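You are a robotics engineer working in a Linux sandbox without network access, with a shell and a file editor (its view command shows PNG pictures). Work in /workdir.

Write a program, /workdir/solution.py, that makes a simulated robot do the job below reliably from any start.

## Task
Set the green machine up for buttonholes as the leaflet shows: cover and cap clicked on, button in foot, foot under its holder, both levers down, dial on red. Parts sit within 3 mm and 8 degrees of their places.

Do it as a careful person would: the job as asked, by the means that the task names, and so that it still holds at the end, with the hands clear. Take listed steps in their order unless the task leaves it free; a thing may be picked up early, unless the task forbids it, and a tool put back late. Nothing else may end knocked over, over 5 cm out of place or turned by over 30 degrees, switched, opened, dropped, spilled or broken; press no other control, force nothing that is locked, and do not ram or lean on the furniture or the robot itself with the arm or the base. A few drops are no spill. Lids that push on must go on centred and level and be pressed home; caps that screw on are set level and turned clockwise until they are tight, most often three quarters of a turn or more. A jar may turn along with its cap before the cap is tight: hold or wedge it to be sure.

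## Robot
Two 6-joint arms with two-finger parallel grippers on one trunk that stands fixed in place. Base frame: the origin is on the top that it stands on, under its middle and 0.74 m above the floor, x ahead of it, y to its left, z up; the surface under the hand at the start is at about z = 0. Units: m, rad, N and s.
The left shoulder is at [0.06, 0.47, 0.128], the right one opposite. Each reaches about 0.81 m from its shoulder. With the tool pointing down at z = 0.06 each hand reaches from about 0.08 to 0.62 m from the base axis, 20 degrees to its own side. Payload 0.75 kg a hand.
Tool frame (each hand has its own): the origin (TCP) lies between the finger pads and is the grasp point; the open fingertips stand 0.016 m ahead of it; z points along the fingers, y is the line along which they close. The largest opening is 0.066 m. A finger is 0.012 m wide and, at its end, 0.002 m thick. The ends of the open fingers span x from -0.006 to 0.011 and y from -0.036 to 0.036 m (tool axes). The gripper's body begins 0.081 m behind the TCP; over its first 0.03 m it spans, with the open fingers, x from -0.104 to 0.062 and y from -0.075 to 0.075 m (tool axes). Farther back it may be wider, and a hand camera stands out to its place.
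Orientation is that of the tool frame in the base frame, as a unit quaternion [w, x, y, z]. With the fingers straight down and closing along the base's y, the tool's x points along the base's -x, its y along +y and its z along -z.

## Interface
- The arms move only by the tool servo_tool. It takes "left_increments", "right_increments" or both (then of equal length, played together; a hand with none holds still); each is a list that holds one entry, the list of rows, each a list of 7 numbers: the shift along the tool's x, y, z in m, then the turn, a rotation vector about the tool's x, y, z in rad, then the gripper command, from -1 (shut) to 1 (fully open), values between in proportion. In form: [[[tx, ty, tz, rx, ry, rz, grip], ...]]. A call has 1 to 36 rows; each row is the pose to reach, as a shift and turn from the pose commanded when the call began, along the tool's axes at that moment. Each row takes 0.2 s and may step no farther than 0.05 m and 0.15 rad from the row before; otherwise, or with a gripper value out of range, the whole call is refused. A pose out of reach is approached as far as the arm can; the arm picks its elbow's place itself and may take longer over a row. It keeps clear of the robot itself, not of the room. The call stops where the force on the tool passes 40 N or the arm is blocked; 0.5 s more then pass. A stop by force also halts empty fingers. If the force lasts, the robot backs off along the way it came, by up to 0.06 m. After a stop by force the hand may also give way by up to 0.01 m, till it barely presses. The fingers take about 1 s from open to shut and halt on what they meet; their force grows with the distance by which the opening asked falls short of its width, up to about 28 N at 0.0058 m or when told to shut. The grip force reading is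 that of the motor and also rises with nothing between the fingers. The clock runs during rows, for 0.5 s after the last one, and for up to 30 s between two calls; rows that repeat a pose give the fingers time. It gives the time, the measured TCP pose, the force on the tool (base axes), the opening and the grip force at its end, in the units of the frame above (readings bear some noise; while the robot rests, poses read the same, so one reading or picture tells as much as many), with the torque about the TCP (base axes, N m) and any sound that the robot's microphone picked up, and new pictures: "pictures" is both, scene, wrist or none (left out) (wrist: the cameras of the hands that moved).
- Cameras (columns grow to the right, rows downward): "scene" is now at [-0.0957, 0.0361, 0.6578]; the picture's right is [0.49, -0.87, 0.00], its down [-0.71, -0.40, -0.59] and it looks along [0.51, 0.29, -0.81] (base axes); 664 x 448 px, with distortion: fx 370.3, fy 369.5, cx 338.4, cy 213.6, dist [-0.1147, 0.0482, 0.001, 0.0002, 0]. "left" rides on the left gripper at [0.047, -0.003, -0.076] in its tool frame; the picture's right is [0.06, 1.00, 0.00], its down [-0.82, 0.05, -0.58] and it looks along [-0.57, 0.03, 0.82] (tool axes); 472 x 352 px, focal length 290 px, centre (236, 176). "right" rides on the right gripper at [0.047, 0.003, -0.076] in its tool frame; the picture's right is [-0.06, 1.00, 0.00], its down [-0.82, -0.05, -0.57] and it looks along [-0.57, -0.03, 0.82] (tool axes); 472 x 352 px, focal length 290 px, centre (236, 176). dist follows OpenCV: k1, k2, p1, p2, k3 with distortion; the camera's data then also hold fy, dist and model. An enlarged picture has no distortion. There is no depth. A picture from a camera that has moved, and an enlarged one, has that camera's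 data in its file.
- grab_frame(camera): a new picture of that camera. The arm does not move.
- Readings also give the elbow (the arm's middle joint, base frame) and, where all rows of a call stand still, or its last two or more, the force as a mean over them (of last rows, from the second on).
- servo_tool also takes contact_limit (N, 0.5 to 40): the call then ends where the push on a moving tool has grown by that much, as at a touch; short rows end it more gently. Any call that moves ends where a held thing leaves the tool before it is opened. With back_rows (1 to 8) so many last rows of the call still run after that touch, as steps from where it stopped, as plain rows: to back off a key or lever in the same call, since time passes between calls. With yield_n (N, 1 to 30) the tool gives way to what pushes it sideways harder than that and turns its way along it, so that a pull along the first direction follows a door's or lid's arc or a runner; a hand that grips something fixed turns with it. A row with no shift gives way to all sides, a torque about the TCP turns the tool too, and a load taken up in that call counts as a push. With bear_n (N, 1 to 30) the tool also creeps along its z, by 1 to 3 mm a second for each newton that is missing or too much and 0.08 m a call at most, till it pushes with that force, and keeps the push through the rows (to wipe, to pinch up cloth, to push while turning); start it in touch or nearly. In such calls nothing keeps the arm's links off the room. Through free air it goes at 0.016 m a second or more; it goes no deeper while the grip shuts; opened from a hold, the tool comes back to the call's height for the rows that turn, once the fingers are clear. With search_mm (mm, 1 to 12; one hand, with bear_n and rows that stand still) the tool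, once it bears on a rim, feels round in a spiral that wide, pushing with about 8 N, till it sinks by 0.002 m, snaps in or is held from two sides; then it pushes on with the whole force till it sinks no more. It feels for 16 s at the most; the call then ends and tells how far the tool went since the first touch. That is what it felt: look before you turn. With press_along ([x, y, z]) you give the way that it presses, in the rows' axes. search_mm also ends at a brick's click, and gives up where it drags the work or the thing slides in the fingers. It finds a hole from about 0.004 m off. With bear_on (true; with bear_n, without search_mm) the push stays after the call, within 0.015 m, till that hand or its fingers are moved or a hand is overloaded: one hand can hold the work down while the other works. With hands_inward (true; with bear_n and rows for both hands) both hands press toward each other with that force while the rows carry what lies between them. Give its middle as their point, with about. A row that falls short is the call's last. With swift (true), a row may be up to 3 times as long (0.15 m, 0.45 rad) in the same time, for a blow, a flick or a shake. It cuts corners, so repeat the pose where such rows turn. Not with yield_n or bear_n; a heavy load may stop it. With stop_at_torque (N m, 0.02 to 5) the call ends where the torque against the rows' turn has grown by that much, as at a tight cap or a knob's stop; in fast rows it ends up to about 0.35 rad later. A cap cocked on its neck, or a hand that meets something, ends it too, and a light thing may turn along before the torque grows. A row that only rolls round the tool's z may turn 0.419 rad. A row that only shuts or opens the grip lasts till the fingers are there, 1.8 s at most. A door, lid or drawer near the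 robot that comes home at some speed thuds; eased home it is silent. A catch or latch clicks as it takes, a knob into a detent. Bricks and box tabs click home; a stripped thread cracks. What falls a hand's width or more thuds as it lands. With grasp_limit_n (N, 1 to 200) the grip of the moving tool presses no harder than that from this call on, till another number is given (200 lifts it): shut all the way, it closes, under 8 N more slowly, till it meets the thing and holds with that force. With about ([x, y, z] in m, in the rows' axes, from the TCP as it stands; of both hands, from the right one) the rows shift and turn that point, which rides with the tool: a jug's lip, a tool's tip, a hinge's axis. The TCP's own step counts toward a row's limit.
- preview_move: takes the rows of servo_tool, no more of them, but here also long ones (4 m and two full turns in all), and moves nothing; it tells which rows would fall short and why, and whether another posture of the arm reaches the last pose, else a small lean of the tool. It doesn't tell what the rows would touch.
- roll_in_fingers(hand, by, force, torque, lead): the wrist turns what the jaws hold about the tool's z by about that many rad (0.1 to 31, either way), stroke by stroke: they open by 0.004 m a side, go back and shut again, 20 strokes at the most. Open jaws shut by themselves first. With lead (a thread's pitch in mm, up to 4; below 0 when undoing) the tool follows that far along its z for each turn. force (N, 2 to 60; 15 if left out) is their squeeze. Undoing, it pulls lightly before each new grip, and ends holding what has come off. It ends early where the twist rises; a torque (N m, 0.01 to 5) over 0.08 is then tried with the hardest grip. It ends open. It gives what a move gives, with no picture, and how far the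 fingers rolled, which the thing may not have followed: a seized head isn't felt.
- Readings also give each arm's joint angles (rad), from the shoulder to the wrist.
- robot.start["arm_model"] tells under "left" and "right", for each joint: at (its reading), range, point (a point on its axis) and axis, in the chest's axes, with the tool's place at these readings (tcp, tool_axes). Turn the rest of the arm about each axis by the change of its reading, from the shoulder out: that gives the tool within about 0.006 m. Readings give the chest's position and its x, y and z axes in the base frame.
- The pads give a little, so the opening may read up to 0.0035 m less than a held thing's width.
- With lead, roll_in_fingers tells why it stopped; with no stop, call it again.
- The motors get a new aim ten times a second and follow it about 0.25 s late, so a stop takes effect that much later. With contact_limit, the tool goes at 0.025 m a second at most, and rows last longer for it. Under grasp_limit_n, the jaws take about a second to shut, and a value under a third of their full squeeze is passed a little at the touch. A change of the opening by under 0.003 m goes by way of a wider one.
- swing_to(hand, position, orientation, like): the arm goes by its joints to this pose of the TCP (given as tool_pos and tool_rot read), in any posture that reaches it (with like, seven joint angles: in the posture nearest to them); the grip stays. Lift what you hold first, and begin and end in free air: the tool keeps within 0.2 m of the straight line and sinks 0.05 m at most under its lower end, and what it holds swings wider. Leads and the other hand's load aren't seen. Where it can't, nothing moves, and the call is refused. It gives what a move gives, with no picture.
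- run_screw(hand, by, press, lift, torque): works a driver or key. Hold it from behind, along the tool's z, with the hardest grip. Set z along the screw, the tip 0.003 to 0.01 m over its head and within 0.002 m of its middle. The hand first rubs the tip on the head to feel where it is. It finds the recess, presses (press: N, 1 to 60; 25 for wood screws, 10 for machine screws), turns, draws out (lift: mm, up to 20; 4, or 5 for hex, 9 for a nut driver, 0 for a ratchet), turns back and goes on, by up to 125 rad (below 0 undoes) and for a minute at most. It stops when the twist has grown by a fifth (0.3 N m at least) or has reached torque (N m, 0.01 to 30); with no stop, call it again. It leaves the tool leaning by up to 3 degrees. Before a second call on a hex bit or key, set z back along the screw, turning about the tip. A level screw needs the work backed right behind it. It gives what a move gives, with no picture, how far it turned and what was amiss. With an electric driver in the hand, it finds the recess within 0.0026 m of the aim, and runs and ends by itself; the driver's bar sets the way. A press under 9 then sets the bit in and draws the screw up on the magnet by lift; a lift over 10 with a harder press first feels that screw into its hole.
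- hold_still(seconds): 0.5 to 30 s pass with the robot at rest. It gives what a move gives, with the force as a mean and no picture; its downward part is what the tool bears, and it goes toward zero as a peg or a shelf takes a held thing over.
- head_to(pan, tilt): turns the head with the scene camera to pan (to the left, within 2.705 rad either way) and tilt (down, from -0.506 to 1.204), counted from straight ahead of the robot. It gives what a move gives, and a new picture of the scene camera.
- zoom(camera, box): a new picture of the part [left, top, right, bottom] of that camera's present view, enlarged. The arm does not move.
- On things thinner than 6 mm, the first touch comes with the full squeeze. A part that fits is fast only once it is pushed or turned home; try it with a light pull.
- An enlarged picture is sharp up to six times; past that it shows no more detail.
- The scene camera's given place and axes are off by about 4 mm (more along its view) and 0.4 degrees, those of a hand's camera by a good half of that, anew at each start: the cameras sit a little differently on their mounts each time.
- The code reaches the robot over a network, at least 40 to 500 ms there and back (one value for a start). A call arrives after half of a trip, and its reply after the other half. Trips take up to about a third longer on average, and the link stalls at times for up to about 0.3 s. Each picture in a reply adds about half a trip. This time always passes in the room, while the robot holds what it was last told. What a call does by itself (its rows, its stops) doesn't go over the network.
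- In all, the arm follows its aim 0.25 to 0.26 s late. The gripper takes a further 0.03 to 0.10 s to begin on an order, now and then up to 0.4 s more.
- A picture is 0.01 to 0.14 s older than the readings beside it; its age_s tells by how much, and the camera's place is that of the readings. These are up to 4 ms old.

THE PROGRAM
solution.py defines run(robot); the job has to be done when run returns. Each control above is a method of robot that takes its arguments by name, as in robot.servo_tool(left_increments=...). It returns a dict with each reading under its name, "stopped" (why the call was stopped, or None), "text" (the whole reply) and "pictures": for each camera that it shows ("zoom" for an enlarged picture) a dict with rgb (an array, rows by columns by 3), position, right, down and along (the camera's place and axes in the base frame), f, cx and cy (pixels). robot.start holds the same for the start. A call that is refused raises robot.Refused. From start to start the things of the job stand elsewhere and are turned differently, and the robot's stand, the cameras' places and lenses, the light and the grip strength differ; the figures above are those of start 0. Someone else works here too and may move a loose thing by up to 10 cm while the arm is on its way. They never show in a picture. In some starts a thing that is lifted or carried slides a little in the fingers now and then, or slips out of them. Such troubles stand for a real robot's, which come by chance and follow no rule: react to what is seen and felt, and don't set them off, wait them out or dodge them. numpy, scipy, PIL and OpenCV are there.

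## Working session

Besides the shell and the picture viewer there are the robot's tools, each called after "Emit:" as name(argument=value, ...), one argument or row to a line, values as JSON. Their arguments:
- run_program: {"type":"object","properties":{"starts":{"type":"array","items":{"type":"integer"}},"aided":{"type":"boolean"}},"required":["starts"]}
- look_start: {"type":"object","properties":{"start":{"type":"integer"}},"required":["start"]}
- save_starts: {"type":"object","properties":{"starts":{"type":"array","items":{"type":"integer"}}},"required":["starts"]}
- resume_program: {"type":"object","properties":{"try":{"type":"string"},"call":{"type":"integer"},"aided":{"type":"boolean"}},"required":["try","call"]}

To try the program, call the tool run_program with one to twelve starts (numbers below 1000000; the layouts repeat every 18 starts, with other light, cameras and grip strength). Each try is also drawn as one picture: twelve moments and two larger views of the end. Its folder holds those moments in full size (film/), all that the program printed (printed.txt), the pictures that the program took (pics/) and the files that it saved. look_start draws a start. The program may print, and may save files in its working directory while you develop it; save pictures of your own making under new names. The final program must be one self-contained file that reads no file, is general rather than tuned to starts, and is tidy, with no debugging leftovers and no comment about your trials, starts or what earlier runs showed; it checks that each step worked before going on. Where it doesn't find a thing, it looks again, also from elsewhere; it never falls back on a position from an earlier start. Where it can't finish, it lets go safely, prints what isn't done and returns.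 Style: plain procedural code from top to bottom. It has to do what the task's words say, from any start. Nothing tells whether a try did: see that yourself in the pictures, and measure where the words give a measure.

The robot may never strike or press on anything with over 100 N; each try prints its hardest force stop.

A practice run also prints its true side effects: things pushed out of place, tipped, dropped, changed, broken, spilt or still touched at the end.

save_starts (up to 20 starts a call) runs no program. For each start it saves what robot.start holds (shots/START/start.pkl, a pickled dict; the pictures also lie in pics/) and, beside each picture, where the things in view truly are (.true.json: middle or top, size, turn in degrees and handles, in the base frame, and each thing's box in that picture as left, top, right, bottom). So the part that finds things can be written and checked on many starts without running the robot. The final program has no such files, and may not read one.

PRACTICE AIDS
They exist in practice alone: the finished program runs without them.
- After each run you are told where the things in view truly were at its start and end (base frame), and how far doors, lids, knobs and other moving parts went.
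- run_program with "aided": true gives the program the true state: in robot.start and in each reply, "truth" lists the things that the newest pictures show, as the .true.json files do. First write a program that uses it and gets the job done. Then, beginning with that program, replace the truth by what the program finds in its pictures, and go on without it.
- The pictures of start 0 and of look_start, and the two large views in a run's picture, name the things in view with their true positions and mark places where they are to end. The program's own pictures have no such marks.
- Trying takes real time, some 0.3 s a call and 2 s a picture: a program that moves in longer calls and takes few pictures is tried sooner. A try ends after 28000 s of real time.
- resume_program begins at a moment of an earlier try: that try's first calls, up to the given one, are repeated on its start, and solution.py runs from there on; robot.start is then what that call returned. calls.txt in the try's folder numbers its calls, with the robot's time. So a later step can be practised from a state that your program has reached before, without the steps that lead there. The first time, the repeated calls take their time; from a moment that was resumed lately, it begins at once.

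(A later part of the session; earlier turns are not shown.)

Emit:
run_program(
  starts=[18,23,27,32,33,34,21,7,29,35,28,20],
  aided=true,
)

```text
start 18: the program ran to its end; ended at 1085 s after 604 calls; force stops 0; side effects: none; picture: runs/030_start18/film.png
truly, at the start (base frame, m): black bobbin basket middle [0.07, 0.141, 0.007], turned -141.0 degrees; plastic bobbin middle [0.296, 0.265, 0.006], turned 155.0 degrees; yellow buttonhole cam middle [0.256, 0.112, 0.008], turned -82.0 degrees; long spool spindle middle [0.238, 0.234, 0.045], turned 180.0 degrees; red felt washer middle [0.363, 0.36, 0.016], turned -81.0 degrees; silk reel middle [0.35, 0.494, 0.027], turned 57.0 degrees; grey sliding foot middle [0.218, 0.332, 0.005], turned 21.0 degrees; coat button middle [0.373, 0.299, 0.017], turned -81.0 degrees; smoked well cover middle [0.366, 0.203, 0.006], turned 17.0 degrees; reel cap middle [0.171, 0.206, 0.008], turned 29.0 degrees; green pattern dial middle [0.285, -0.162, 0.156], turned to -60.0 degrees (shut -60.0, open 60.0); small parts rest middle [0.363, 0.36, 0.01], turned -81.0 degrees; red trip lever middle [0.383, 0.057, 0.132], slid to 0.0 (shut 0.0, open 0.036); buttonhole leaflet middle [0.577, 0.299, 0.133], turned -91.0 degrees
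truly, at the end (base frame, m): yellow buttonhole cam middle [0.349, -0.064, 0.245], turned -90.0 degrees; long spool spindle middle [0.351, -0.159, 0.269], turned 28.0 degrees; silk reel middle [0.351, -0.159, 0.277], turned -94.0 degrees; grey sliding foot middle [0.377, 0.034, 0.077], turned -90.0 degrees; coat button middle [0.427, 0.032, 0.078], turned 137.0 degrees; smoked well cover middle [0.304, 0.032, 0.075], turned -90.0 degrees; reel cap middle [0.351, -0.159, 0.312], turned -30.0 degrees; green pattern dial middle [0.285, -0.162, 0.156], turned to 60.0 degrees (shut -60.0, open 60.0); small parts rest middle [0.363, 0.36, 0.01], turned -81.0 degrees; buttonhole leaflet middle [0.577, 0.299, 0.133], turned -91.0 degrees
truly, parts that move: green pattern dial turns from -60 (shut) to 60 (open) degrees: -60 at the start, -60 to 60 on the way, 60 at the end; red trip lever slides from 0 (shut) to 36 (open) mm: 0 at the start, 0 to 36 on the way, 36 at the end; spare machine foot holder slides from 0 (shut) to 9 (open) mm: 0 at the start, 0 to 9 on the way, 9 at the end; cream lifter lever turns from 0 (shut) to 55 (open) degrees: 0 at the start, 0 to 55 on the way, 54.8 at the end

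start 23: the program ran to its end; ended at 1562 s after 825 calls; force stops 0; side effects: none; picture: runs/030_start23/film.png
truly, at the start (base frame, m): black bobbin basket middle [0.221, 0.449, 0.007], turned 30.0 degrees; plastic bobbin middle [0.396, 0.292, 0.006], turned -3.0 degrees; yellow buttonhole cam middle [0.451, 0.206, 0.008], turned 123.0 degrees; long spool spindle middle [0.156, 0.309, 0.045], turned -55.0 degrees; red felt washer middle [0.396, 0.41, 0.016], turned -99.0 degrees; silk reel middle [0.244, 0.326, 0.027], turned 147.0 degrees; grey sliding foot middle [0.319, 0.23, 0.005], turned 4.0 degrees; coat button middle [0.386, 0.349, 0.017], turned -99.0 degrees; smoked well cover middle [0.092, 0.079, 0.006], turned -34.0 degrees; reel cap middle [0.098, 0.312, 0.008], turned -91.0 degrees; green pattern dial middle [0.335, -0.112, 0.156], turned to -60.0 degrees (shut -60.0, open 60.0); spare machine foot holder middle [0.403, 0.082, 0.114], slid to 0.0 (shut 0.0, open 0.009); small parts rest middle [0.396, 0.41, 0.01], turned -99.0 degrees; cream lifter lever middle [0.376, 0.012, 0.153], turned to 0.0 degrees (shut 0.0, open 55.0)
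truly, at the end (base frame, m): yellow buttonhole cam middle [0.399, -0.014, 0.245], turned -90.0 degrees; long spool spindle middle [0.401, -0.108, 0.269], turned 111.0 degrees; silk reel middle [0.402, -0.109, 0.277], turned -66.0 degrees; grey sliding foot middle [0.427, 0.083, 0.077], turned -91.0 degrees; coat button middle [0.476, 0.08, 0.078], turned 10.0 degrees; smoked well cover middle [0.354, 0.082, 0.075], turned -90.0 degrees; reel cap middle [0.401, -0.108, 0.312], turned 64.0 degrees; small parts rest middle [0.396, 0.41, 0.01], turned -99.0 degrees; green pattern dial middle [0.335, -0.112, 0.156], turned to 60.0 degrees (shut -60.0, open 60.0); buttonhole leaflet middle [0.609, 0.354, 0.133], turned -89.0 degrees
truly, parts that move: green pattern dial turns from -60 (shut) to 60 (open) degrees: -60 at the start, -60 to 60 on the way, 60 at the end; spare machine foot holder slides from 0 (shut) to 9 (open) mm: 0 at the start, 0 to 9 on the way, 9 at the end; cream lifter lever turns from 0 (shut) to 55 (open) degrees: 0 at the start, 0 to 55 on the way, 55 at the end; red trip lever slides from 0 (shut) to 36 (open) mm: 0 at the start, 0 to 36 on the way, 36 at the end
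reel: the reel lies askew in the fingers
reel: the reel lies askew in the fingers

start 27: the program ran to its end; ended at 1064 s after 575 calls; force stops 0; side effects: none; picture: runs/030_start27/film.png
truly, at the start (base frame, m): black bobbin basket middle [0.228, 0.374, 0.007], turned 93.0 degrees; plastic bobbin middle [0.154, 0.172, 0.006], turned 171.0 degrees; yellow buttonhole cam middle [0.383, 0.462, 0.008], turned -167.0 degrees; long spool spindle middle [0.166, 0.052, 0.045], turned -25.0 degrees; red felt washer middle [0.37, 0.306, 0.016], turned -103.0 degrees; silk reel middle [0.242, 0.059, 0.027], turned -65.0 degrees; grey sliding foot middle [0.233, 0.124, 0.005], turned 89.0 degrees; coat button middle [0.355, 0.245, 0.017], turned -103.0 degrees; smoked well cover middle [0.068, 0.303, 0.006], turned -87.0 degrees; reel cap middle [0.227, 0.192, 0.008], turned 13.0 degrees; green pattern dial middle [0.285, -0.162, 0.156], turned to -60.0 degrees (shut -60.0, open 60.0); red trip lever middle [0.383, 0.057, 0.132], slid to 0.0 (shut 0.0, open 0.036); small parts rest middle [0.37, 0.306, 0.01], turned -103.0 degrees; spare machine foot holder middle [0.353, 0.032, 0.114], slid to 0.0 (shut 0.0, open 0.009); buttonhole leaflet middle [0.555, 0.259, 0.133], turned -96.0 degrees; cream lifter lever middle [0.326, -0.038, 0.153], turned to 0.0 degrees (shut 0.0, open 55.0)
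truly, at the end (base frame, m): yellow buttonhole cam middle [0.349, -0.065, 0.245], turned -90.0 degrees; long spool spindle middle [0.351, -0.159, 0.269], turned -86.0 degrees; red felt washer middle [0.352, -0.159, 0.248], turned 84.0 degrees; silk reel middle [0.351, -0.159, 0.277], turned -21.0 degrees; grey sliding foot middle [0.377, 0.033, 0.077], turned -90.0 degrees; coat button middle [0.426, 0.031, 0.078], turned 134.0 degrees; smoked well cover middle [0.303, 0.028, 0.077], turned -92.0 degrees; reel cap middle [0.351, -0.159, 0.312], turned -39.0 degrees; green pattern dial middle [0.285, -0.162, 0.156], turned to 60.0 degrees (shut -60.0, open 60.0); small parts rest middle [0.37, 0.306, 0.01], turned -103.0 degrees; buttonhole leaflet middle [0.555, 0.259, 0.133], turned -96.0 degrees
truly, parts that move: green pattern dial turns from -60 (shut) to 60 (open) degrees: -60 at the start, -60 to 60 on the way, 60 at the end; red trip lever slides from 0 (shut) to 36 (open) mm: 0 at the start, 0 to 36 on the way, 36 at the end; spare machine foot holder slides from 0 (shut) to 9 (open) mm: 0 at the start, 0 to 9 on the way, 8.8 at the end; cream lifter lever turns from 0 (shut) to 55 (open) degrees: 0 at the start, 0 to 55 on the way, 53.6 at the end

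start 32: the program ran to its end; ended at 553 s after 280 calls; force stops 0; side effects: none; picture: runs/030_start32/film.png
truly, at the start (base frame, m): black bobbin basket middle [0.229, 0.181, 0.007], turned 141.0 degrees; plastic bobbin middle [0.062, 0.262, 0.006], turned 52.0 degrees; yellow buttonhole cam middle [0.22, 0.333, 0.008], turned -65.0 degrees; long spool spindle middle [0.289, 0.226, 0.045], turned 24.0 degrees; red felt washer middle [0.414, 0.344, 0.016], turned -89.0 degrees; silk reel middle [0.251, 0.454, 0.027], turned 180.0 degrees; grey sliding foot middle [0.366, 0.161, 0.005], turned 90.0 degrees; coat button middle [0.415, 0.282, 0.017], turned -89.0 degrees; smoked well cover middle [0.121, 0.101, 0.006], turned 78.0 degrees; reel cap middle [0.033, 0.349, 0.008], turned -40.0 degrees; green pattern dial middle [0.285, -0.162, 0.156], turned to -60.0 degrees (shut -60.0, open 60.0); red trip lever middle [0.383, 0.057, 0.132], slid to 0.0 (shut 0.0, open 0.036); buttonhole leaflet middle [0.556, 0.297, 0.133], turned -89.0 degrees; small parts rest middle [0.414, 0.344, 0.01], turned -89.0 degrees; spare machine foot holder middle [0.353, 0.032, 0.114], slid to 0.0 (shut 0.0, open 0.009); cream lifter lever middle [0.326, -0.038, 0.153], turned to 0.0 degrees (shut 0.0, open 55.0)
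truly, at the end (base frame, m): yellow buttonhole cam middle [0.22, 0.212, 0.008], turned -134.0 degrees; long spool spindle middle [0.289, 0.226, 0.045], turned 24.0 degrees; red felt washer middle [0.414, 0.344, 0.016], turned -89.0 degrees; silk reel middle [0.251, 0.454, 0.027], turned 180.0 degrees; grey sliding foot middle [0.366, 0.161, 0.005], turned 90.0 degrees; coat button middle [0.415, 0.282, 0.017], turned -89.0 degrees; smoked well cover middle [0.304, 0.031, 0.075], turned -90.0 degrees; reel cap middle [0.033, 0.349, 0.008], turned -40.0 degrees; green pattern dial middle [0.285, -0.162, 0.156], turned to -60.0 degrees (shut -60.0, open 60.0); small parts rest middle [0.414, 0.344, 0.01], turned -89.0 degrees; buttonhole leaflet middle [0.556, 0.297, 0.133], turned -89.0 degrees
truly, parts that move: green pattern dial turns from -60 (shut) to 60 (open) degrees: -60 at the start, -60 to -60 on the way, -60 at the end; red trip lever slides from 0 (shut) to 36 (open) mm: 0 at the start, 0 to 0 on the way, 0 at the end; spare machine foot holder slides from 0 (shut) to 9 (open) mm: 0 at the start, 0 to 0 on the way, 0 at the end; cream lifter lever turns from 0 (shut) to 55 (open) degrees: 0 at the start, 0 to 0 on the way, 0 at the end
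cam: the left arm was stopped on its way
cam: the left arm was stopped on its way
cam: the left arm was stopped on its way
cam: the left arm was stopped on its way
cam: the left arm was stopped on its way
Stopped: the step with the cam kept failing. Not done: cam, spindle, felt, reel, cap, foot, lifter, button, trip, dial.

start 33: the program ran to its end; ended at 1050 s after 519 calls; force stops 0; side effects: none; picture: runs/030_start33/film.png
truly, at the start (base frame, m): black bobbin basket middle [0.078, 0.281, 0.007], turned -56.0 degrees; plastic bobbin middle [0.175, 0.271, 0.006], turned -153.0 degrees; yellow buttonhole cam middle [0.371, 0.464, 0.008], turned -40.0 degrees; red felt washer middle [0.382, 0.299, 0.016], turned -73.0 degrees; silk reel middle [0.065, 0.344, 0.027], turned 111.0 degrees; grey sliding foot middle [0.247, 0.21, 0.005], turned -93.0 degrees; coat button middle [0.399, 0.24, 0.017], turned -73.0 degrees; smoked well cover middle [0.267, 0.456, 0.006], turned -67.0 degrees; reel cap middle [0.161, 0.092, 0.008], turned -25.0 degrees; green pattern dial middle [0.285, -0.162, 0.156], turned to -60.0 degrees (shut -60.0, open 60.0); small parts rest middle [0.382, 0.299, 0.01], turned -73.0 degrees; red trip lever middle [0.383, 0.057, 0.132], slid to 0.0 (shut 0.0, open 0.036); buttonhole leaflet middle [0.583, 0.304, 0.133], turned -90.0 degrees
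truly, at the end (base frame, m): yellow buttonhole cam middle [0.349, -0.065, 0.245], turned -90.0 degrees; long spool spindle middle [0.351, -0.159, 0.269], turned -74.0 degrees; red felt washer middle [0.351, -0.159, 0.248], turned 131.0 degrees; silk reel middle [0.065, 0.344, 0.027], turned 111.0 degrees; grey sliding foot middle [0.247, 0.21, 0.005], turned -93.0 degrees; coat button middle [0.399, 0.24, 0.017], turned -73.0 degrees; smoked well cover middle [0.304, 0.031, 0.075], turned -90.0 degrees; reel cap middle [0.161, 0.092, 0.008], turned -25.0 degrees; green pattern dial middle [0.285, -0.162, 0.156], turned to -60.0 degrees (shut -60.0, open 60.0); small parts rest middle [0.382, 0.299, 0.01], turned -73.0 degrees; buttonhole leaflet middle [0.583, 0.304, 0.133], turned -90.0 degrees
truly, parts that move: green pattern dial turns from -60 (shut) to 60 (open) degrees: -60 at the start, -60 to -60 on the way, -60 at the end; red trip lever slides from 0 (shut) to 36 (open) mm: 0 at the start, 0 to 0 on the way, 0 at the end; spare machine foot holder slides from 0 (shut) to 9 (open) mm: 0 at the start, 0 to 0 on the way, 0 at the end; cream lifter lever turns from 0 (shut) to 55 (open) degrees: 0 at the start, 0 to 0 on the way, 0 at the end
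reel: the reel was not found
reel: the reel was not found
reel: the reel was not found
reel: the reel was not found
reel: the reel was not found
Stopped: the step with the reel kept failing. Not done: reel, cap, foot, lifter, button, trip, dial.

start 34: the program ran to its end; ended at 1027 s after 577 calls; force stops 0; side effects: none; picture: runs/030_start34/film.png
truly, at the start (base frame, m): black bobbin basket middle [0.245, 0.124, 0.007], turned 70.0 degrees; plastic bobbin middle [0.348, 0.215, 0.006], turned -46.0 degrees; yellow buttonhole cam middle [0.08, 0.19, 0.008], turned -3.0 degrees; long spool spindle middle [0.281, 0.392, 0.045], turned -23.0 degrees; red felt washer middle [0.432, 0.317, 0.016], turned -90.0 degrees; silk reel middle [0.199, 0.046, 0.027], turned 84.0 degrees; grey sliding foot middle [0.184, 0.437, 0.005], turned -8.0 degrees; coat button middle [0.432, 0.254, 0.017], turned -90.0 degrees; smoked well cover middle [0.156, 0.19, 0.006], turned -83.0 degrees; reel cap middle [0.183, -0.018, 0.008], turned 8.0 degrees; green pattern dial middle [0.335, -0.162, 0.156], turned to -60.0 degrees (shut -60.0, open 60.0); red trip lever middle [0.433, 0.057, 0.132], slid to 0.0 (shut 0.0, open 0.036); spare machine foot holder middle [0.403, 0.032, 0.114], slid to 0.0 (shut 0.0, open 0.009); small parts rest middle [0.432, 0.317, 0.01], turned -90.0 degrees; cream lifter lever middle [0.376, -0.038, 0.153], turned to 0.0 degrees (shut 0.0, open 55.0); buttonhole leaflet middle [0.6, 0.285, 0.133], turned -98.0 degrees
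truly, at the end (base frame, m): yellow buttonhole cam middle [0.399, -0.064, 0.245], turned -90.0 degrees; long spool spindle middle [0.401, -0.158, 0.269], turned 175.0 degrees; red felt washer middle [0.402, -0.159, 0.248], turned -27.0 degrees; silk reel middle [0.402, -0.158, 0.277], turned 144.0 degrees; grey sliding foot middle [0.426, 0.034, 0.077], turned -90.0 degrees; coat button middle [0.476, 0.032, 0.078], turned -78.0 degrees; smoked well cover middle [0.354, 0.031, 0.075], turned -90.0 degrees; reel cap middle [0.401, -0.158, 0.312], turned 134.0 degrees; green pattern dial middle [0.335, -0.162, 0.156], turned to 60.0 degrees (shut -60.0, open 60.0); small parts rest middle [0.435, 0.313, 0.01], turned -90.0 degrees
truly, parts that move: green pattern dial turns from -60 (shut) to 60 (open) degrees: -60 at the start, -60 to 60 on the way, 60 at the end; red trip lever slides from 0 (shut) to 36 (open) mm: 0 at the start, 0 to 36 on the way, 36 at the end; spare machine foot holder slides from 0 (shut) to 9 (open) mm: 0 at the start, 0 to 9 on the way, 9 at the end; cream lifter lever turns from 0 (shut) to 55 (open) degrees: 0 at the start, 0 to 55 on the way, 55 at the end
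felt: the felt is not where it was
MOVED button during felt t=552.5 from [433. 254.  17.] -90.0 to [435. 251.  17.] -90.0 tilt 0
MOVED rest during felt t=552.5 from [433. 316.  10.] -90.0 to [435. 313.  10.] -90.0 tilt 0

start 21: the program ran to its end; ended at 1191 s after 629 calls; force stops 0; side effects: none; picture: runs/030_start21/film.png
truly, at the start (base frame, m): black bobbin basket middle [0.241, 0.406, 0.007], turned -58.0 degrees; plastic bobbin middle [0.148, 0.307, 0.006], turned 166.0 degrees; yellow buttonhole cam middle [0.257, 0.253, 0.008], turned -4.0 degrees; long spool spindle middle [0.156, 0.217, 0.047], turned 9.0 degrees; red felt washer middle [0.375, 0.34, 0.016], turned -87.0 degrees; silk reel middle [0.238, 0.325, 0.027], turned 42.0 degrees; grey sliding foot middle [0.213, 0.093, 0.005], turned 109.0 degrees; coat button middle [0.378, 0.278, 0.017], turned -87.0 degrees; smoked well cover middle [0.142, 0.197, 0.006], turned -123.0 degrees; reel cap middle [0.24, 0.166, 0.008], turned 98.0 degrees; green pattern dial middle [0.285, -0.162, 0.156], turned to -60.0 degrees (shut -60.0, open 60.0); small parts rest middle [0.375, 0.34, 0.01], turned -87.0 degrees; red trip lever middle [0.383, 0.057, 0.132], slid to 0.0 (shut 0.0, open 0.036); buttonhole leaflet middle [0.533, 0.247, 0.133], turned -86.0 degrees; spare machine foot holder middle [0.353, 0.032, 0.114], slid to 0.0 (shut 0.0, open 0.009)
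truly, at the end (base frame, m): yellow buttonhole cam middle [0.349, -0.064, 0.245], turned -90.0 degrees; long spool spindle middle [0.351, -0.158, 0.269], turned 173.0 degrees; red felt washer middle [0.352, -0.158, 0.248], turned 107.0 degrees; silk reel middle [0.351, -0.159, 0.277], turned -108.0 degrees; grey sliding foot middle [0.376, 0.034, 0.077], turned -90.0 degrees; coat button middle [0.426, 0.032, 0.078], turned 162.0 degrees; smoked well cover middle [0.304, 0.032, 0.075], turned -90.0 degrees; reel cap middle [0.351, -0.158, 0.312], turned 91.0 degrees; green pattern dial middle [0.285, -0.162, 0.156], turned to 60.0 degrees (shut -60.0, open 60.0); small parts rest middle [0.383, 0.342, 0.01], turned -72.0 degrees; buttonhole leaflet middle [0.533, 0.247, 0.133], turned -86.0 degrees
truly, parts that move: green pattern dial turns from -60 (shut) to 60 (open) degrees: -60 at the start, -60 to 60 on the way, 60 at the end; red trip lever slides from 0 (shut) to 36 (open) mm: 0 at the start, 0 to 36 on the way, 36 at the end; spare machine foot holder slides from 0 (shut) to 9 (open) mm: 0 at the start, 0 to 9 on the way, 9 at the end; cream lifter lever turns from 0 (shut) to 55 (open) degrees: 0 at the start, 0 to 55 on the way, 55 at the end
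MOVED button during felt t=552.3 from [378. 278.  17.] -87.0 to [394. 280.  17.] -76.0 tilt 0
MOVED rest during felt t=552.3 from [375. 340.  10.] -87.0 to [383. 342.  10.] -72.0 tilt 0

start 7: the program ran to its end; ended at 1326 s after 706 calls; force stops 0; side effects: none; picture: runs/030_start7/film.png
truly, at the start (base frame, m): black bobbin basket middle [0.254, 0.312, 0.007], turned -179.0 degrees; plastic bobbin middle [0.306, 0.263, 0.006], turned -78.0 degrees; yellow buttonhole cam middle [0.383, 0.157, 0.008], turned 98.0 degrees; long spool spindle middle [0.426, 0.471, 0.045], turned -62.0 degrees; red felt washer middle [0.382, 0.317, 0.016], turned -90.0 degrees; silk reel middle [0.153, 0.047, 0.027], turned -66.0 degrees; grey sliding foot middle [0.231, 0.144, 0.005], turned 27.0 degrees; coat button middle [0.382, 0.254, 0.017], turned -90.0 degrees; smoked well cover middle [0.153, 0.3, 0.006], turned 78.0 degrees; reel cap middle [0.438, 0.246, 0.008], turned -98.0 degrees; green pattern dial middle [0.285, -0.162, 0.156], turned to -60.0 degrees (shut -60.0, open 60.0); small parts rest middle [0.382, 0.317, 0.01], turned -90.0 degrees; red trip lever middle [0.383, 0.057, 0.132], slid to 0.0 (shut 0.0, open 0.036); buttonhole leaflet middle [0.576, 0.294, 0.133], turned -91.0 degrees
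truly, at the end (base frame, m): yellow buttonhole cam middle [0.349, -0.064, 0.245], turned -87.0 degrees; long spool spindle middle [0.351, -0.159, 0.269], turned 86.0 degrees; silk reel middle [0.351, -0.159, 0.277], turned -115.0 degrees; grey sliding foot middle [0.376, 0.034, 0.077], turned -90.0 degrees; coat button middle [0.425, 0.031, 0.078], turned 141.0 degrees; smoked well cover middle [0.304, 0.032, 0.075], turned -90.0 degrees; reel cap middle [0.351, -0.159, 0.312], turned -3.0 degrees; green pattern dial middle [0.285, -0.162, 0.156], turned to 60.0 degrees (shut -60.0, open 60.0); small parts rest middle [0.382, 0.316, 0.01], turned -90.0 degrees; buttonhole leaflet middle [0.576, 0.294, 0.133], turned -91.0 degrees
truly, parts that move: green pattern dial turns from -60 (shut) to 60 (open) degrees: -60 at the start, -60 to 60 on the way, 60 at the end; red trip lever slides from 0 (shut) to 36 (open) mm: 0 at the start, 0 to 36 on the way, 36 at the end; spare machine foot holder slides from 0 (shut) to 9 (open) mm: 0 at the start, 0 to 9 on the way, 9 at the end; cream lifter lever turns from 0 (shut) to 55 (open) degrees: 0 at the start, 0 to 55 on the way, 55 at the end
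cap: the cap could not be taken

start 29: the program ran to its end; ended at 1221 s after 672 calls; force stops 0; side effects: none; picture: runs/030_start29/film.png
truly, at the start (base frame, m): black bobbin basket middle [0.199, 0.386, 0.007], turned 137.0 degrees; plastic bobbin middle [0.203, 0.252, 0.006], turned -173.0 degrees; yellow buttonhole cam middle [0.31, 0.392, 0.008], turned -90.0 degrees; long spool spindle middle [0.255, 0.403, 0.045], turned 7.0 degrees; red felt washer middle [0.391, 0.318, 0.016], turned -87.0 degrees; silk reel middle [0.163, 0.323, 0.027], turned 15.0 degrees; grey sliding foot middle [0.231, 0.158, 0.005], turned 104.0 degrees; coat button middle [0.394, 0.256, 0.017], turned -87.0 degrees; smoked well cover middle [0.363, 0.463, 0.006], turned -8.0 degrees; reel cap middle [0.371, 0.176, 0.008], turned -164.0 degrees; green pattern dial middle [0.285, -0.162, 0.156], turned to -60.0 degrees (shut -60.0, open 60.0); red trip lever middle [0.383, 0.057, 0.132], slid to 0.0 (shut 0.0, open 0.036); spare machine foot holder middle [0.353, 0.032, 0.114], slid to 0.0 (shut 0.0, open 0.009); small parts rest middle [0.391, 0.318, 0.01], turned -87.0 degrees; buttonhole leaflet middle [0.554, 0.208, 0.133], turned -86.0 degrees; cream lifter lever middle [0.326, -0.038, 0.153], turned to 0.0 degrees (shut 0.0, open 55.0)
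truly, at the end (base frame, m): yellow buttonhole cam middle [0.349, -0.064, 0.245], turned -90.0 degrees; long spool spindle middle [0.351, -0.158, 0.269], turned 170.0 degrees; red felt washer middle [0.351, -0.159, 0.248], turned 63.0 degrees; silk reel middle [0.352, -0.159, 0.277], turned -165.0 degrees; grey sliding foot middle [0.377, 0.034, 0.077], turned -91.0 degrees; coat button middle [0.426, 0.031, 0.078], turned 145.0 degrees; smoked well cover middle [0.304, 0.031, 0.075], turned -90.0 degrees; reel cap middle [0.351, -0.158, 0.312], turned -18.0 degrees; green pattern dial middle [0.285, -0.162, 0.156], turned to 60.0 degrees (shut -60.0, open 60.0); small parts rest middle [0.391, 0.318, 0.01], turned -87.0 degrees
truly, parts that move: green pattern dial turns from -60 (shut) to 60 (open) degrees: -60 at the start, -60 to 60 on the way, 60 at the end; red trip lever slides from 0 (shut) to 36 (open) mm: 0 at the start, 0 to 36 on the way, 36 at the end; spare machine foot holder slides from 0 (shut) to 9 (open) mm: 0 at the start, 0 to 9 on the way, 9 at the end; cream lifter lever turns from 0 (shut) to 55 (open) degrees: 0 at the start, 0 to 55 on the way, 55 at the end
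bobbin: the bobbin is not where it was
felt: the felt is not where it was

start 35: the program ran to its end; ended at 1269 s after 695 calls; force stops 0; side effects: none; picture: runs/030_start35/film.png
truly, at the start (base frame, m): black bobbin basket middle [0.07, 0.343, 0.007], turned 19.0 degrees; plastic bobbin middle [0.411, 0.426, 0.006], turned 87.0 degrees; yellow buttonhole cam middle [0.276, 0.394, 0.008], turned -35.0 degrees; long spool spindle middle [0.154, 0.083, 0.045], turned 0.0 degrees; red felt washer middle [0.381, 0.303, 0.016], turned -81.0 degrees; silk reel middle [0.264, 0.268, 0.027], turned -96.0 degrees; grey sliding foot middle [0.342, 0.165, 0.005], turned 77.0 degrees; coat button middle [0.391, 0.242, 0.017], turned -81.0 degrees; smoked well cover middle [0.163, 0.178, 0.006], turned 2.0 degrees; reel cap middle [0.382, 0.475, 0.008], turned -154.0 degrees; green pattern dial middle [0.285, -0.162, 0.156], turned to -60.0 degrees (shut -60.0, open 60.0); small parts rest middle [0.381, 0.303, 0.01], turned -81.0 degrees; red trip lever middle [0.383, 0.057, 0.132], slid to 0.0 (shut 0.0, open 0.036)
truly, at the end (base frame, m): yellow buttonhole cam middle [0.349, -0.064, 0.245], turned -89.0 degrees; long spool spindle middle [0.351, -0.158, 0.269], turned -29.0 degrees; red felt washer middle [0.351, -0.158, 0.248], turned 118.0 degrees; silk reel middle [0.352, -0.159, 0.277], turned 100.0 degrees; grey sliding foot middle [0.377, 0.033, 0.077], turned -91.0 degrees; coat button middle [0.426, 0.03, 0.078], turned 137.0 degrees; smoked well cover middle [0.304, 0.032, 0.075], turned -90.0 degrees; reel cap middle [0.352, -0.158, 0.313], turned 41.0 degrees; green pattern dial middle [0.285, -0.162, 0.156], turned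 to 60.0 degrees (shut -60.0, open 60.0); small parts rest middle [0.384, 0.304, 0.01], turned -83.0 degrees; buttonhole leaflet middle [0.577, 0.308, 0.133], turned -91.0 degrees
truly, parts that move: green pattern dial turns from -60 (shut) to 60 (open) degrees: -60 at the start, -60 to 60 on the way, 60 at the end; red trip lever slides from 0 (shut) to 36 (open) mm: 0 at the start, 0 to 36 on the way, 36 at the end; spare machine foot holder slides from 0 (shut) to 9 (open) mm: 0 at the start, 0 to 9 on the way, 9 at the end; cream lifter lever turns from 0 (shut) to 55 (open) degrees: 0 at the start, 0 to 55 on the way, 55 at the end

start 28: the program ran to its end; ended at 977 s after 584 calls; force stops 0; side effects: none; picture: runs/030_start28/film.png
truly, at the start (base frame, m): black bobbin basket middle [0.305, 0.224, 0.007], turned -138.0 degrees; plastic bobbin middle [0.25, 0.334, 0.006], turned 72.0 degrees; yellow buttonhole cam middle [0.204, 0.469, 0.008], turned 76.0 degrees; long spool spindle middle [0.353, 0.486, 0.045], turned 71.0 degrees; red felt washer middle [0.46, 0.355, 0.016], turned -75.0 degrees; silk reel middle [0.422, 0.495, 0.027], turned 53.0 degrees; grey sliding foot middle [0.259, 0.066, 0.005], turned -44.0 degrees; coat button middle [0.476, 0.295, 0.017], turned -75.0 degrees; smoked well cover middle [0.1, 0.188, 0.006], turned -8.0 degrees; reel cap middle [0.33, 0.303, 0.008], turned 81.0 degrees; green pattern dial middle [0.335, -0.112, 0.156], turned to -60.0 degrees (shut -60.0, open 60.0); small parts rest middle [0.46, 0.355, 0.01], turned -75.0 degrees; spare machine foot holder middle [0.403, 0.082, 0.114], slid to 0.0 (shut 0.0, open 0.009)
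truly, at the end (base frame, m): black bobbin basket middle [0.235, 0.258, 0.007], turned -90.0 degrees; plastic bobbin middle [0.25, 0.334, 0.006], turned 72.0 degrees; yellow buttonhole cam middle [0.204, 0.469, 0.008], turned 76.0 degrees; long spool spindle middle [0.353, 0.486, 0.045], turned 71.0 degrees; red felt washer middle [0.46, 0.355, 0.016], turned -75.0 degrees; silk reel middle [0.422, 0.495, 0.027], turned 53.0 degrees; grey sliding foot middle [0.259, 0.066, 0.005], turned -44.0 degrees; coat button middle [0.476, 0.295, 0.017], turned -75.0 degrees; smoked well cover middle [0.1, 0.188, 0.006], turned -8.0 degrees; reel cap middle [0.33, 0.303, 0.008], turned 81.0 degrees; small parts rest middle [0.46, 0.355, 0.01], turned -75.0 degrees; green pattern dial middle [0.335, -0.112, 0.156], turned to -60.0 degrees (shut -60.0, open 60.0); buttonhole leaflet middle [0.628, 0.349, 0.133], turned -89.0 degrees; red trip lever middle [0.433, 0.107, 0.132], slid to 0.0 (shut 0.0, open 0.036)
truly, parts that move: green pattern dial turns from -60 (shut) to 60 (open) degrees: -60 at the start, -60 to -60 on the way, -60 at the end; spare machine foot holder slides from 0 (shut) to 9 (open) mm: 0 at the start, 0 to 0 on the way, 0 at the end; red trip lever slides from 0 (shut) to 36 (open) mm: 0 at the start, 0 to 0 on the way, 0 at the end; cream lifter lever turns from 0 (shut) to 55 (open) degrees: 0 at the start, 0 to 0 on the way, 0 at the end
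basket: the basket could not be taken
basket: the basket could not be taken
basket: the basket could not be taken
basket: the basket could not be taken
basket: the basket could not be taken
Stopped: the step with the basket kept failing. Not done: basket, bobbin, cover, cam, spindle, felt, reel, cap, foot, lifter, button, trip, dial.

start 20: the program ran to its end; ended at 912 s after 566 calls; force stops 0; side effects: none; picture: runs/030_start20/film.png
truly, at the start (base frame, m): black bobbin basket middle [0.12, 0.209, 0.007], turned 71.0 degrees; plastic bobbin middle [0.24, 0.442, 0.006], turned -12.0 degrees; yellow buttonhole cam middle [0.232, 0.363, 0.008], turned 46.0 degrees; long spool spindle middle [0.383, 0.414, 0.045], turned 86.0 degrees; red felt washer middle [0.376, 0.283, 0.016], turned -93.0 degrees; silk reel middle [0.307, 0.212, 0.027], turned -157.0 degrees; grey sliding foot middle [0.243, 0.082, 0.005], turned -166.0 degrees; coat button middle [0.374, 0.222, 0.017], turned -93.0 degrees; smoked well cover middle [0.232, 0.231, 0.006], turned -158.0 degrees; reel cap middle [0.311, 0.266, 0.008], turned 102.0 degrees; green pattern dial middle [0.285, -0.162, 0.156], turned to -60.0 degrees (shut -60.0, open 60.0); red trip lever middle [0.383, 0.057, 0.132], slid to 0.0 (shut 0.0, open 0.036); small parts rest middle [0.376, 0.283, 0.01], turned -93.0 degrees; spare machine foot holder middle [0.353, 0.032, 0.114], slid to 0.0 (shut 0.0, open 0.009); buttonhole leaflet middle [0.571, 0.312, 0.133], turned -90.0 degrees; cream lifter lever middle [0.326, -0.038, 0.153], turned to 0.0 degrees (shut 0.0, open 55.0)
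truly, at the end (base frame, m): black bobbin basket middle [0.304, 0.029, 0.062], turned -95.0 degrees; plastic bobbin middle [0.304, 0.032, 0.062], turned -151.0 degrees; yellow buttonhole cam middle [0.232, 0.363, 0.008], turned 46.0 degrees; long spool spindle middle [0.383, 0.414, 0.045], turned 86.0 degrees; red felt washer middle [0.376, 0.283, 0.016], turned -93.0 degrees; silk reel middle [0.307, 0.212, 0.027], turned -157.0 degrees; grey sliding foot middle [0.243, 0.082, 0.005], turned -166.0 degrees; coat button middle [0.374, 0.222, 0.017], turned -93.0 degrees; smoked well cover middle [0.316, 0.017, 0.078], turned -86.0 degrees; reel cap middle [0.311, 0.266, 0.008], turned 102.0 degrees; green pattern dial middle [0.285, -0.162, 0.156], turned to -60.0 degrees (shut -60.0, open 60.0); small parts rest middle [0.376, 0.283, 0.01], turned -93.0 degrees; buttonhole leaflet middle [0.571, 0.312, 0.133], turned -90.0 degrees
truly, parts that move: green pattern dial turns from -60 (shut) to 60 (open) degrees: -60 at the start, -60 to -60 on the way, -60 at the end; red trip lever slides from 0 (shut) to 36 (open) mm: 0 at the start, 0 to 0 on the way, 0 at the end; spare machine foot holder slides from 0 (shut) to 9 (open) mm: 0 at the start, 0 to 0 on the way, 0 at the end; cream lifter lever turns from 0 (shut) to 55 (open) degrees: 0 at the start, 0 to 0 on the way, 0 at the end
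cover: the cover did not click
cover: the cover could not be taken
cover: the cover could not be taken
cover: the cover could not be taken
cover: the cover could not be taken
Stopped: the step with the cover kept failing. Not done: cover, cam, spindle, felt, reel, cap, foot, lifter, button, trip, dial.
```

```bash
cd /workdir; ls; ls runs | tail -15; wc -l src/*
```

```text
dev
mk.sh
pics
runs
shots
solution.py
src
start0
028_start7
028_start8
029_start17
030_start18
030_start20
030_start21
030_start23
030_start27
030_start28
030_start29
030_start32
030_start33
030_start34
030_start35
030_start7
    64 src/a_geom.py
   311 src/b_edges.py
    41 src/c_kin.py
    70 src/d_parts.py
    44 src/e_machine.py
   169 src/f_survey.py
   114 src/g_bulk.py
   365 src/h_move.py
   185 src/i_look.py
   145 src/j_plan.py
   412 src/k_hands.py
   109 src/l_controls.py
    60 src/m_run.py
  2089 total
```

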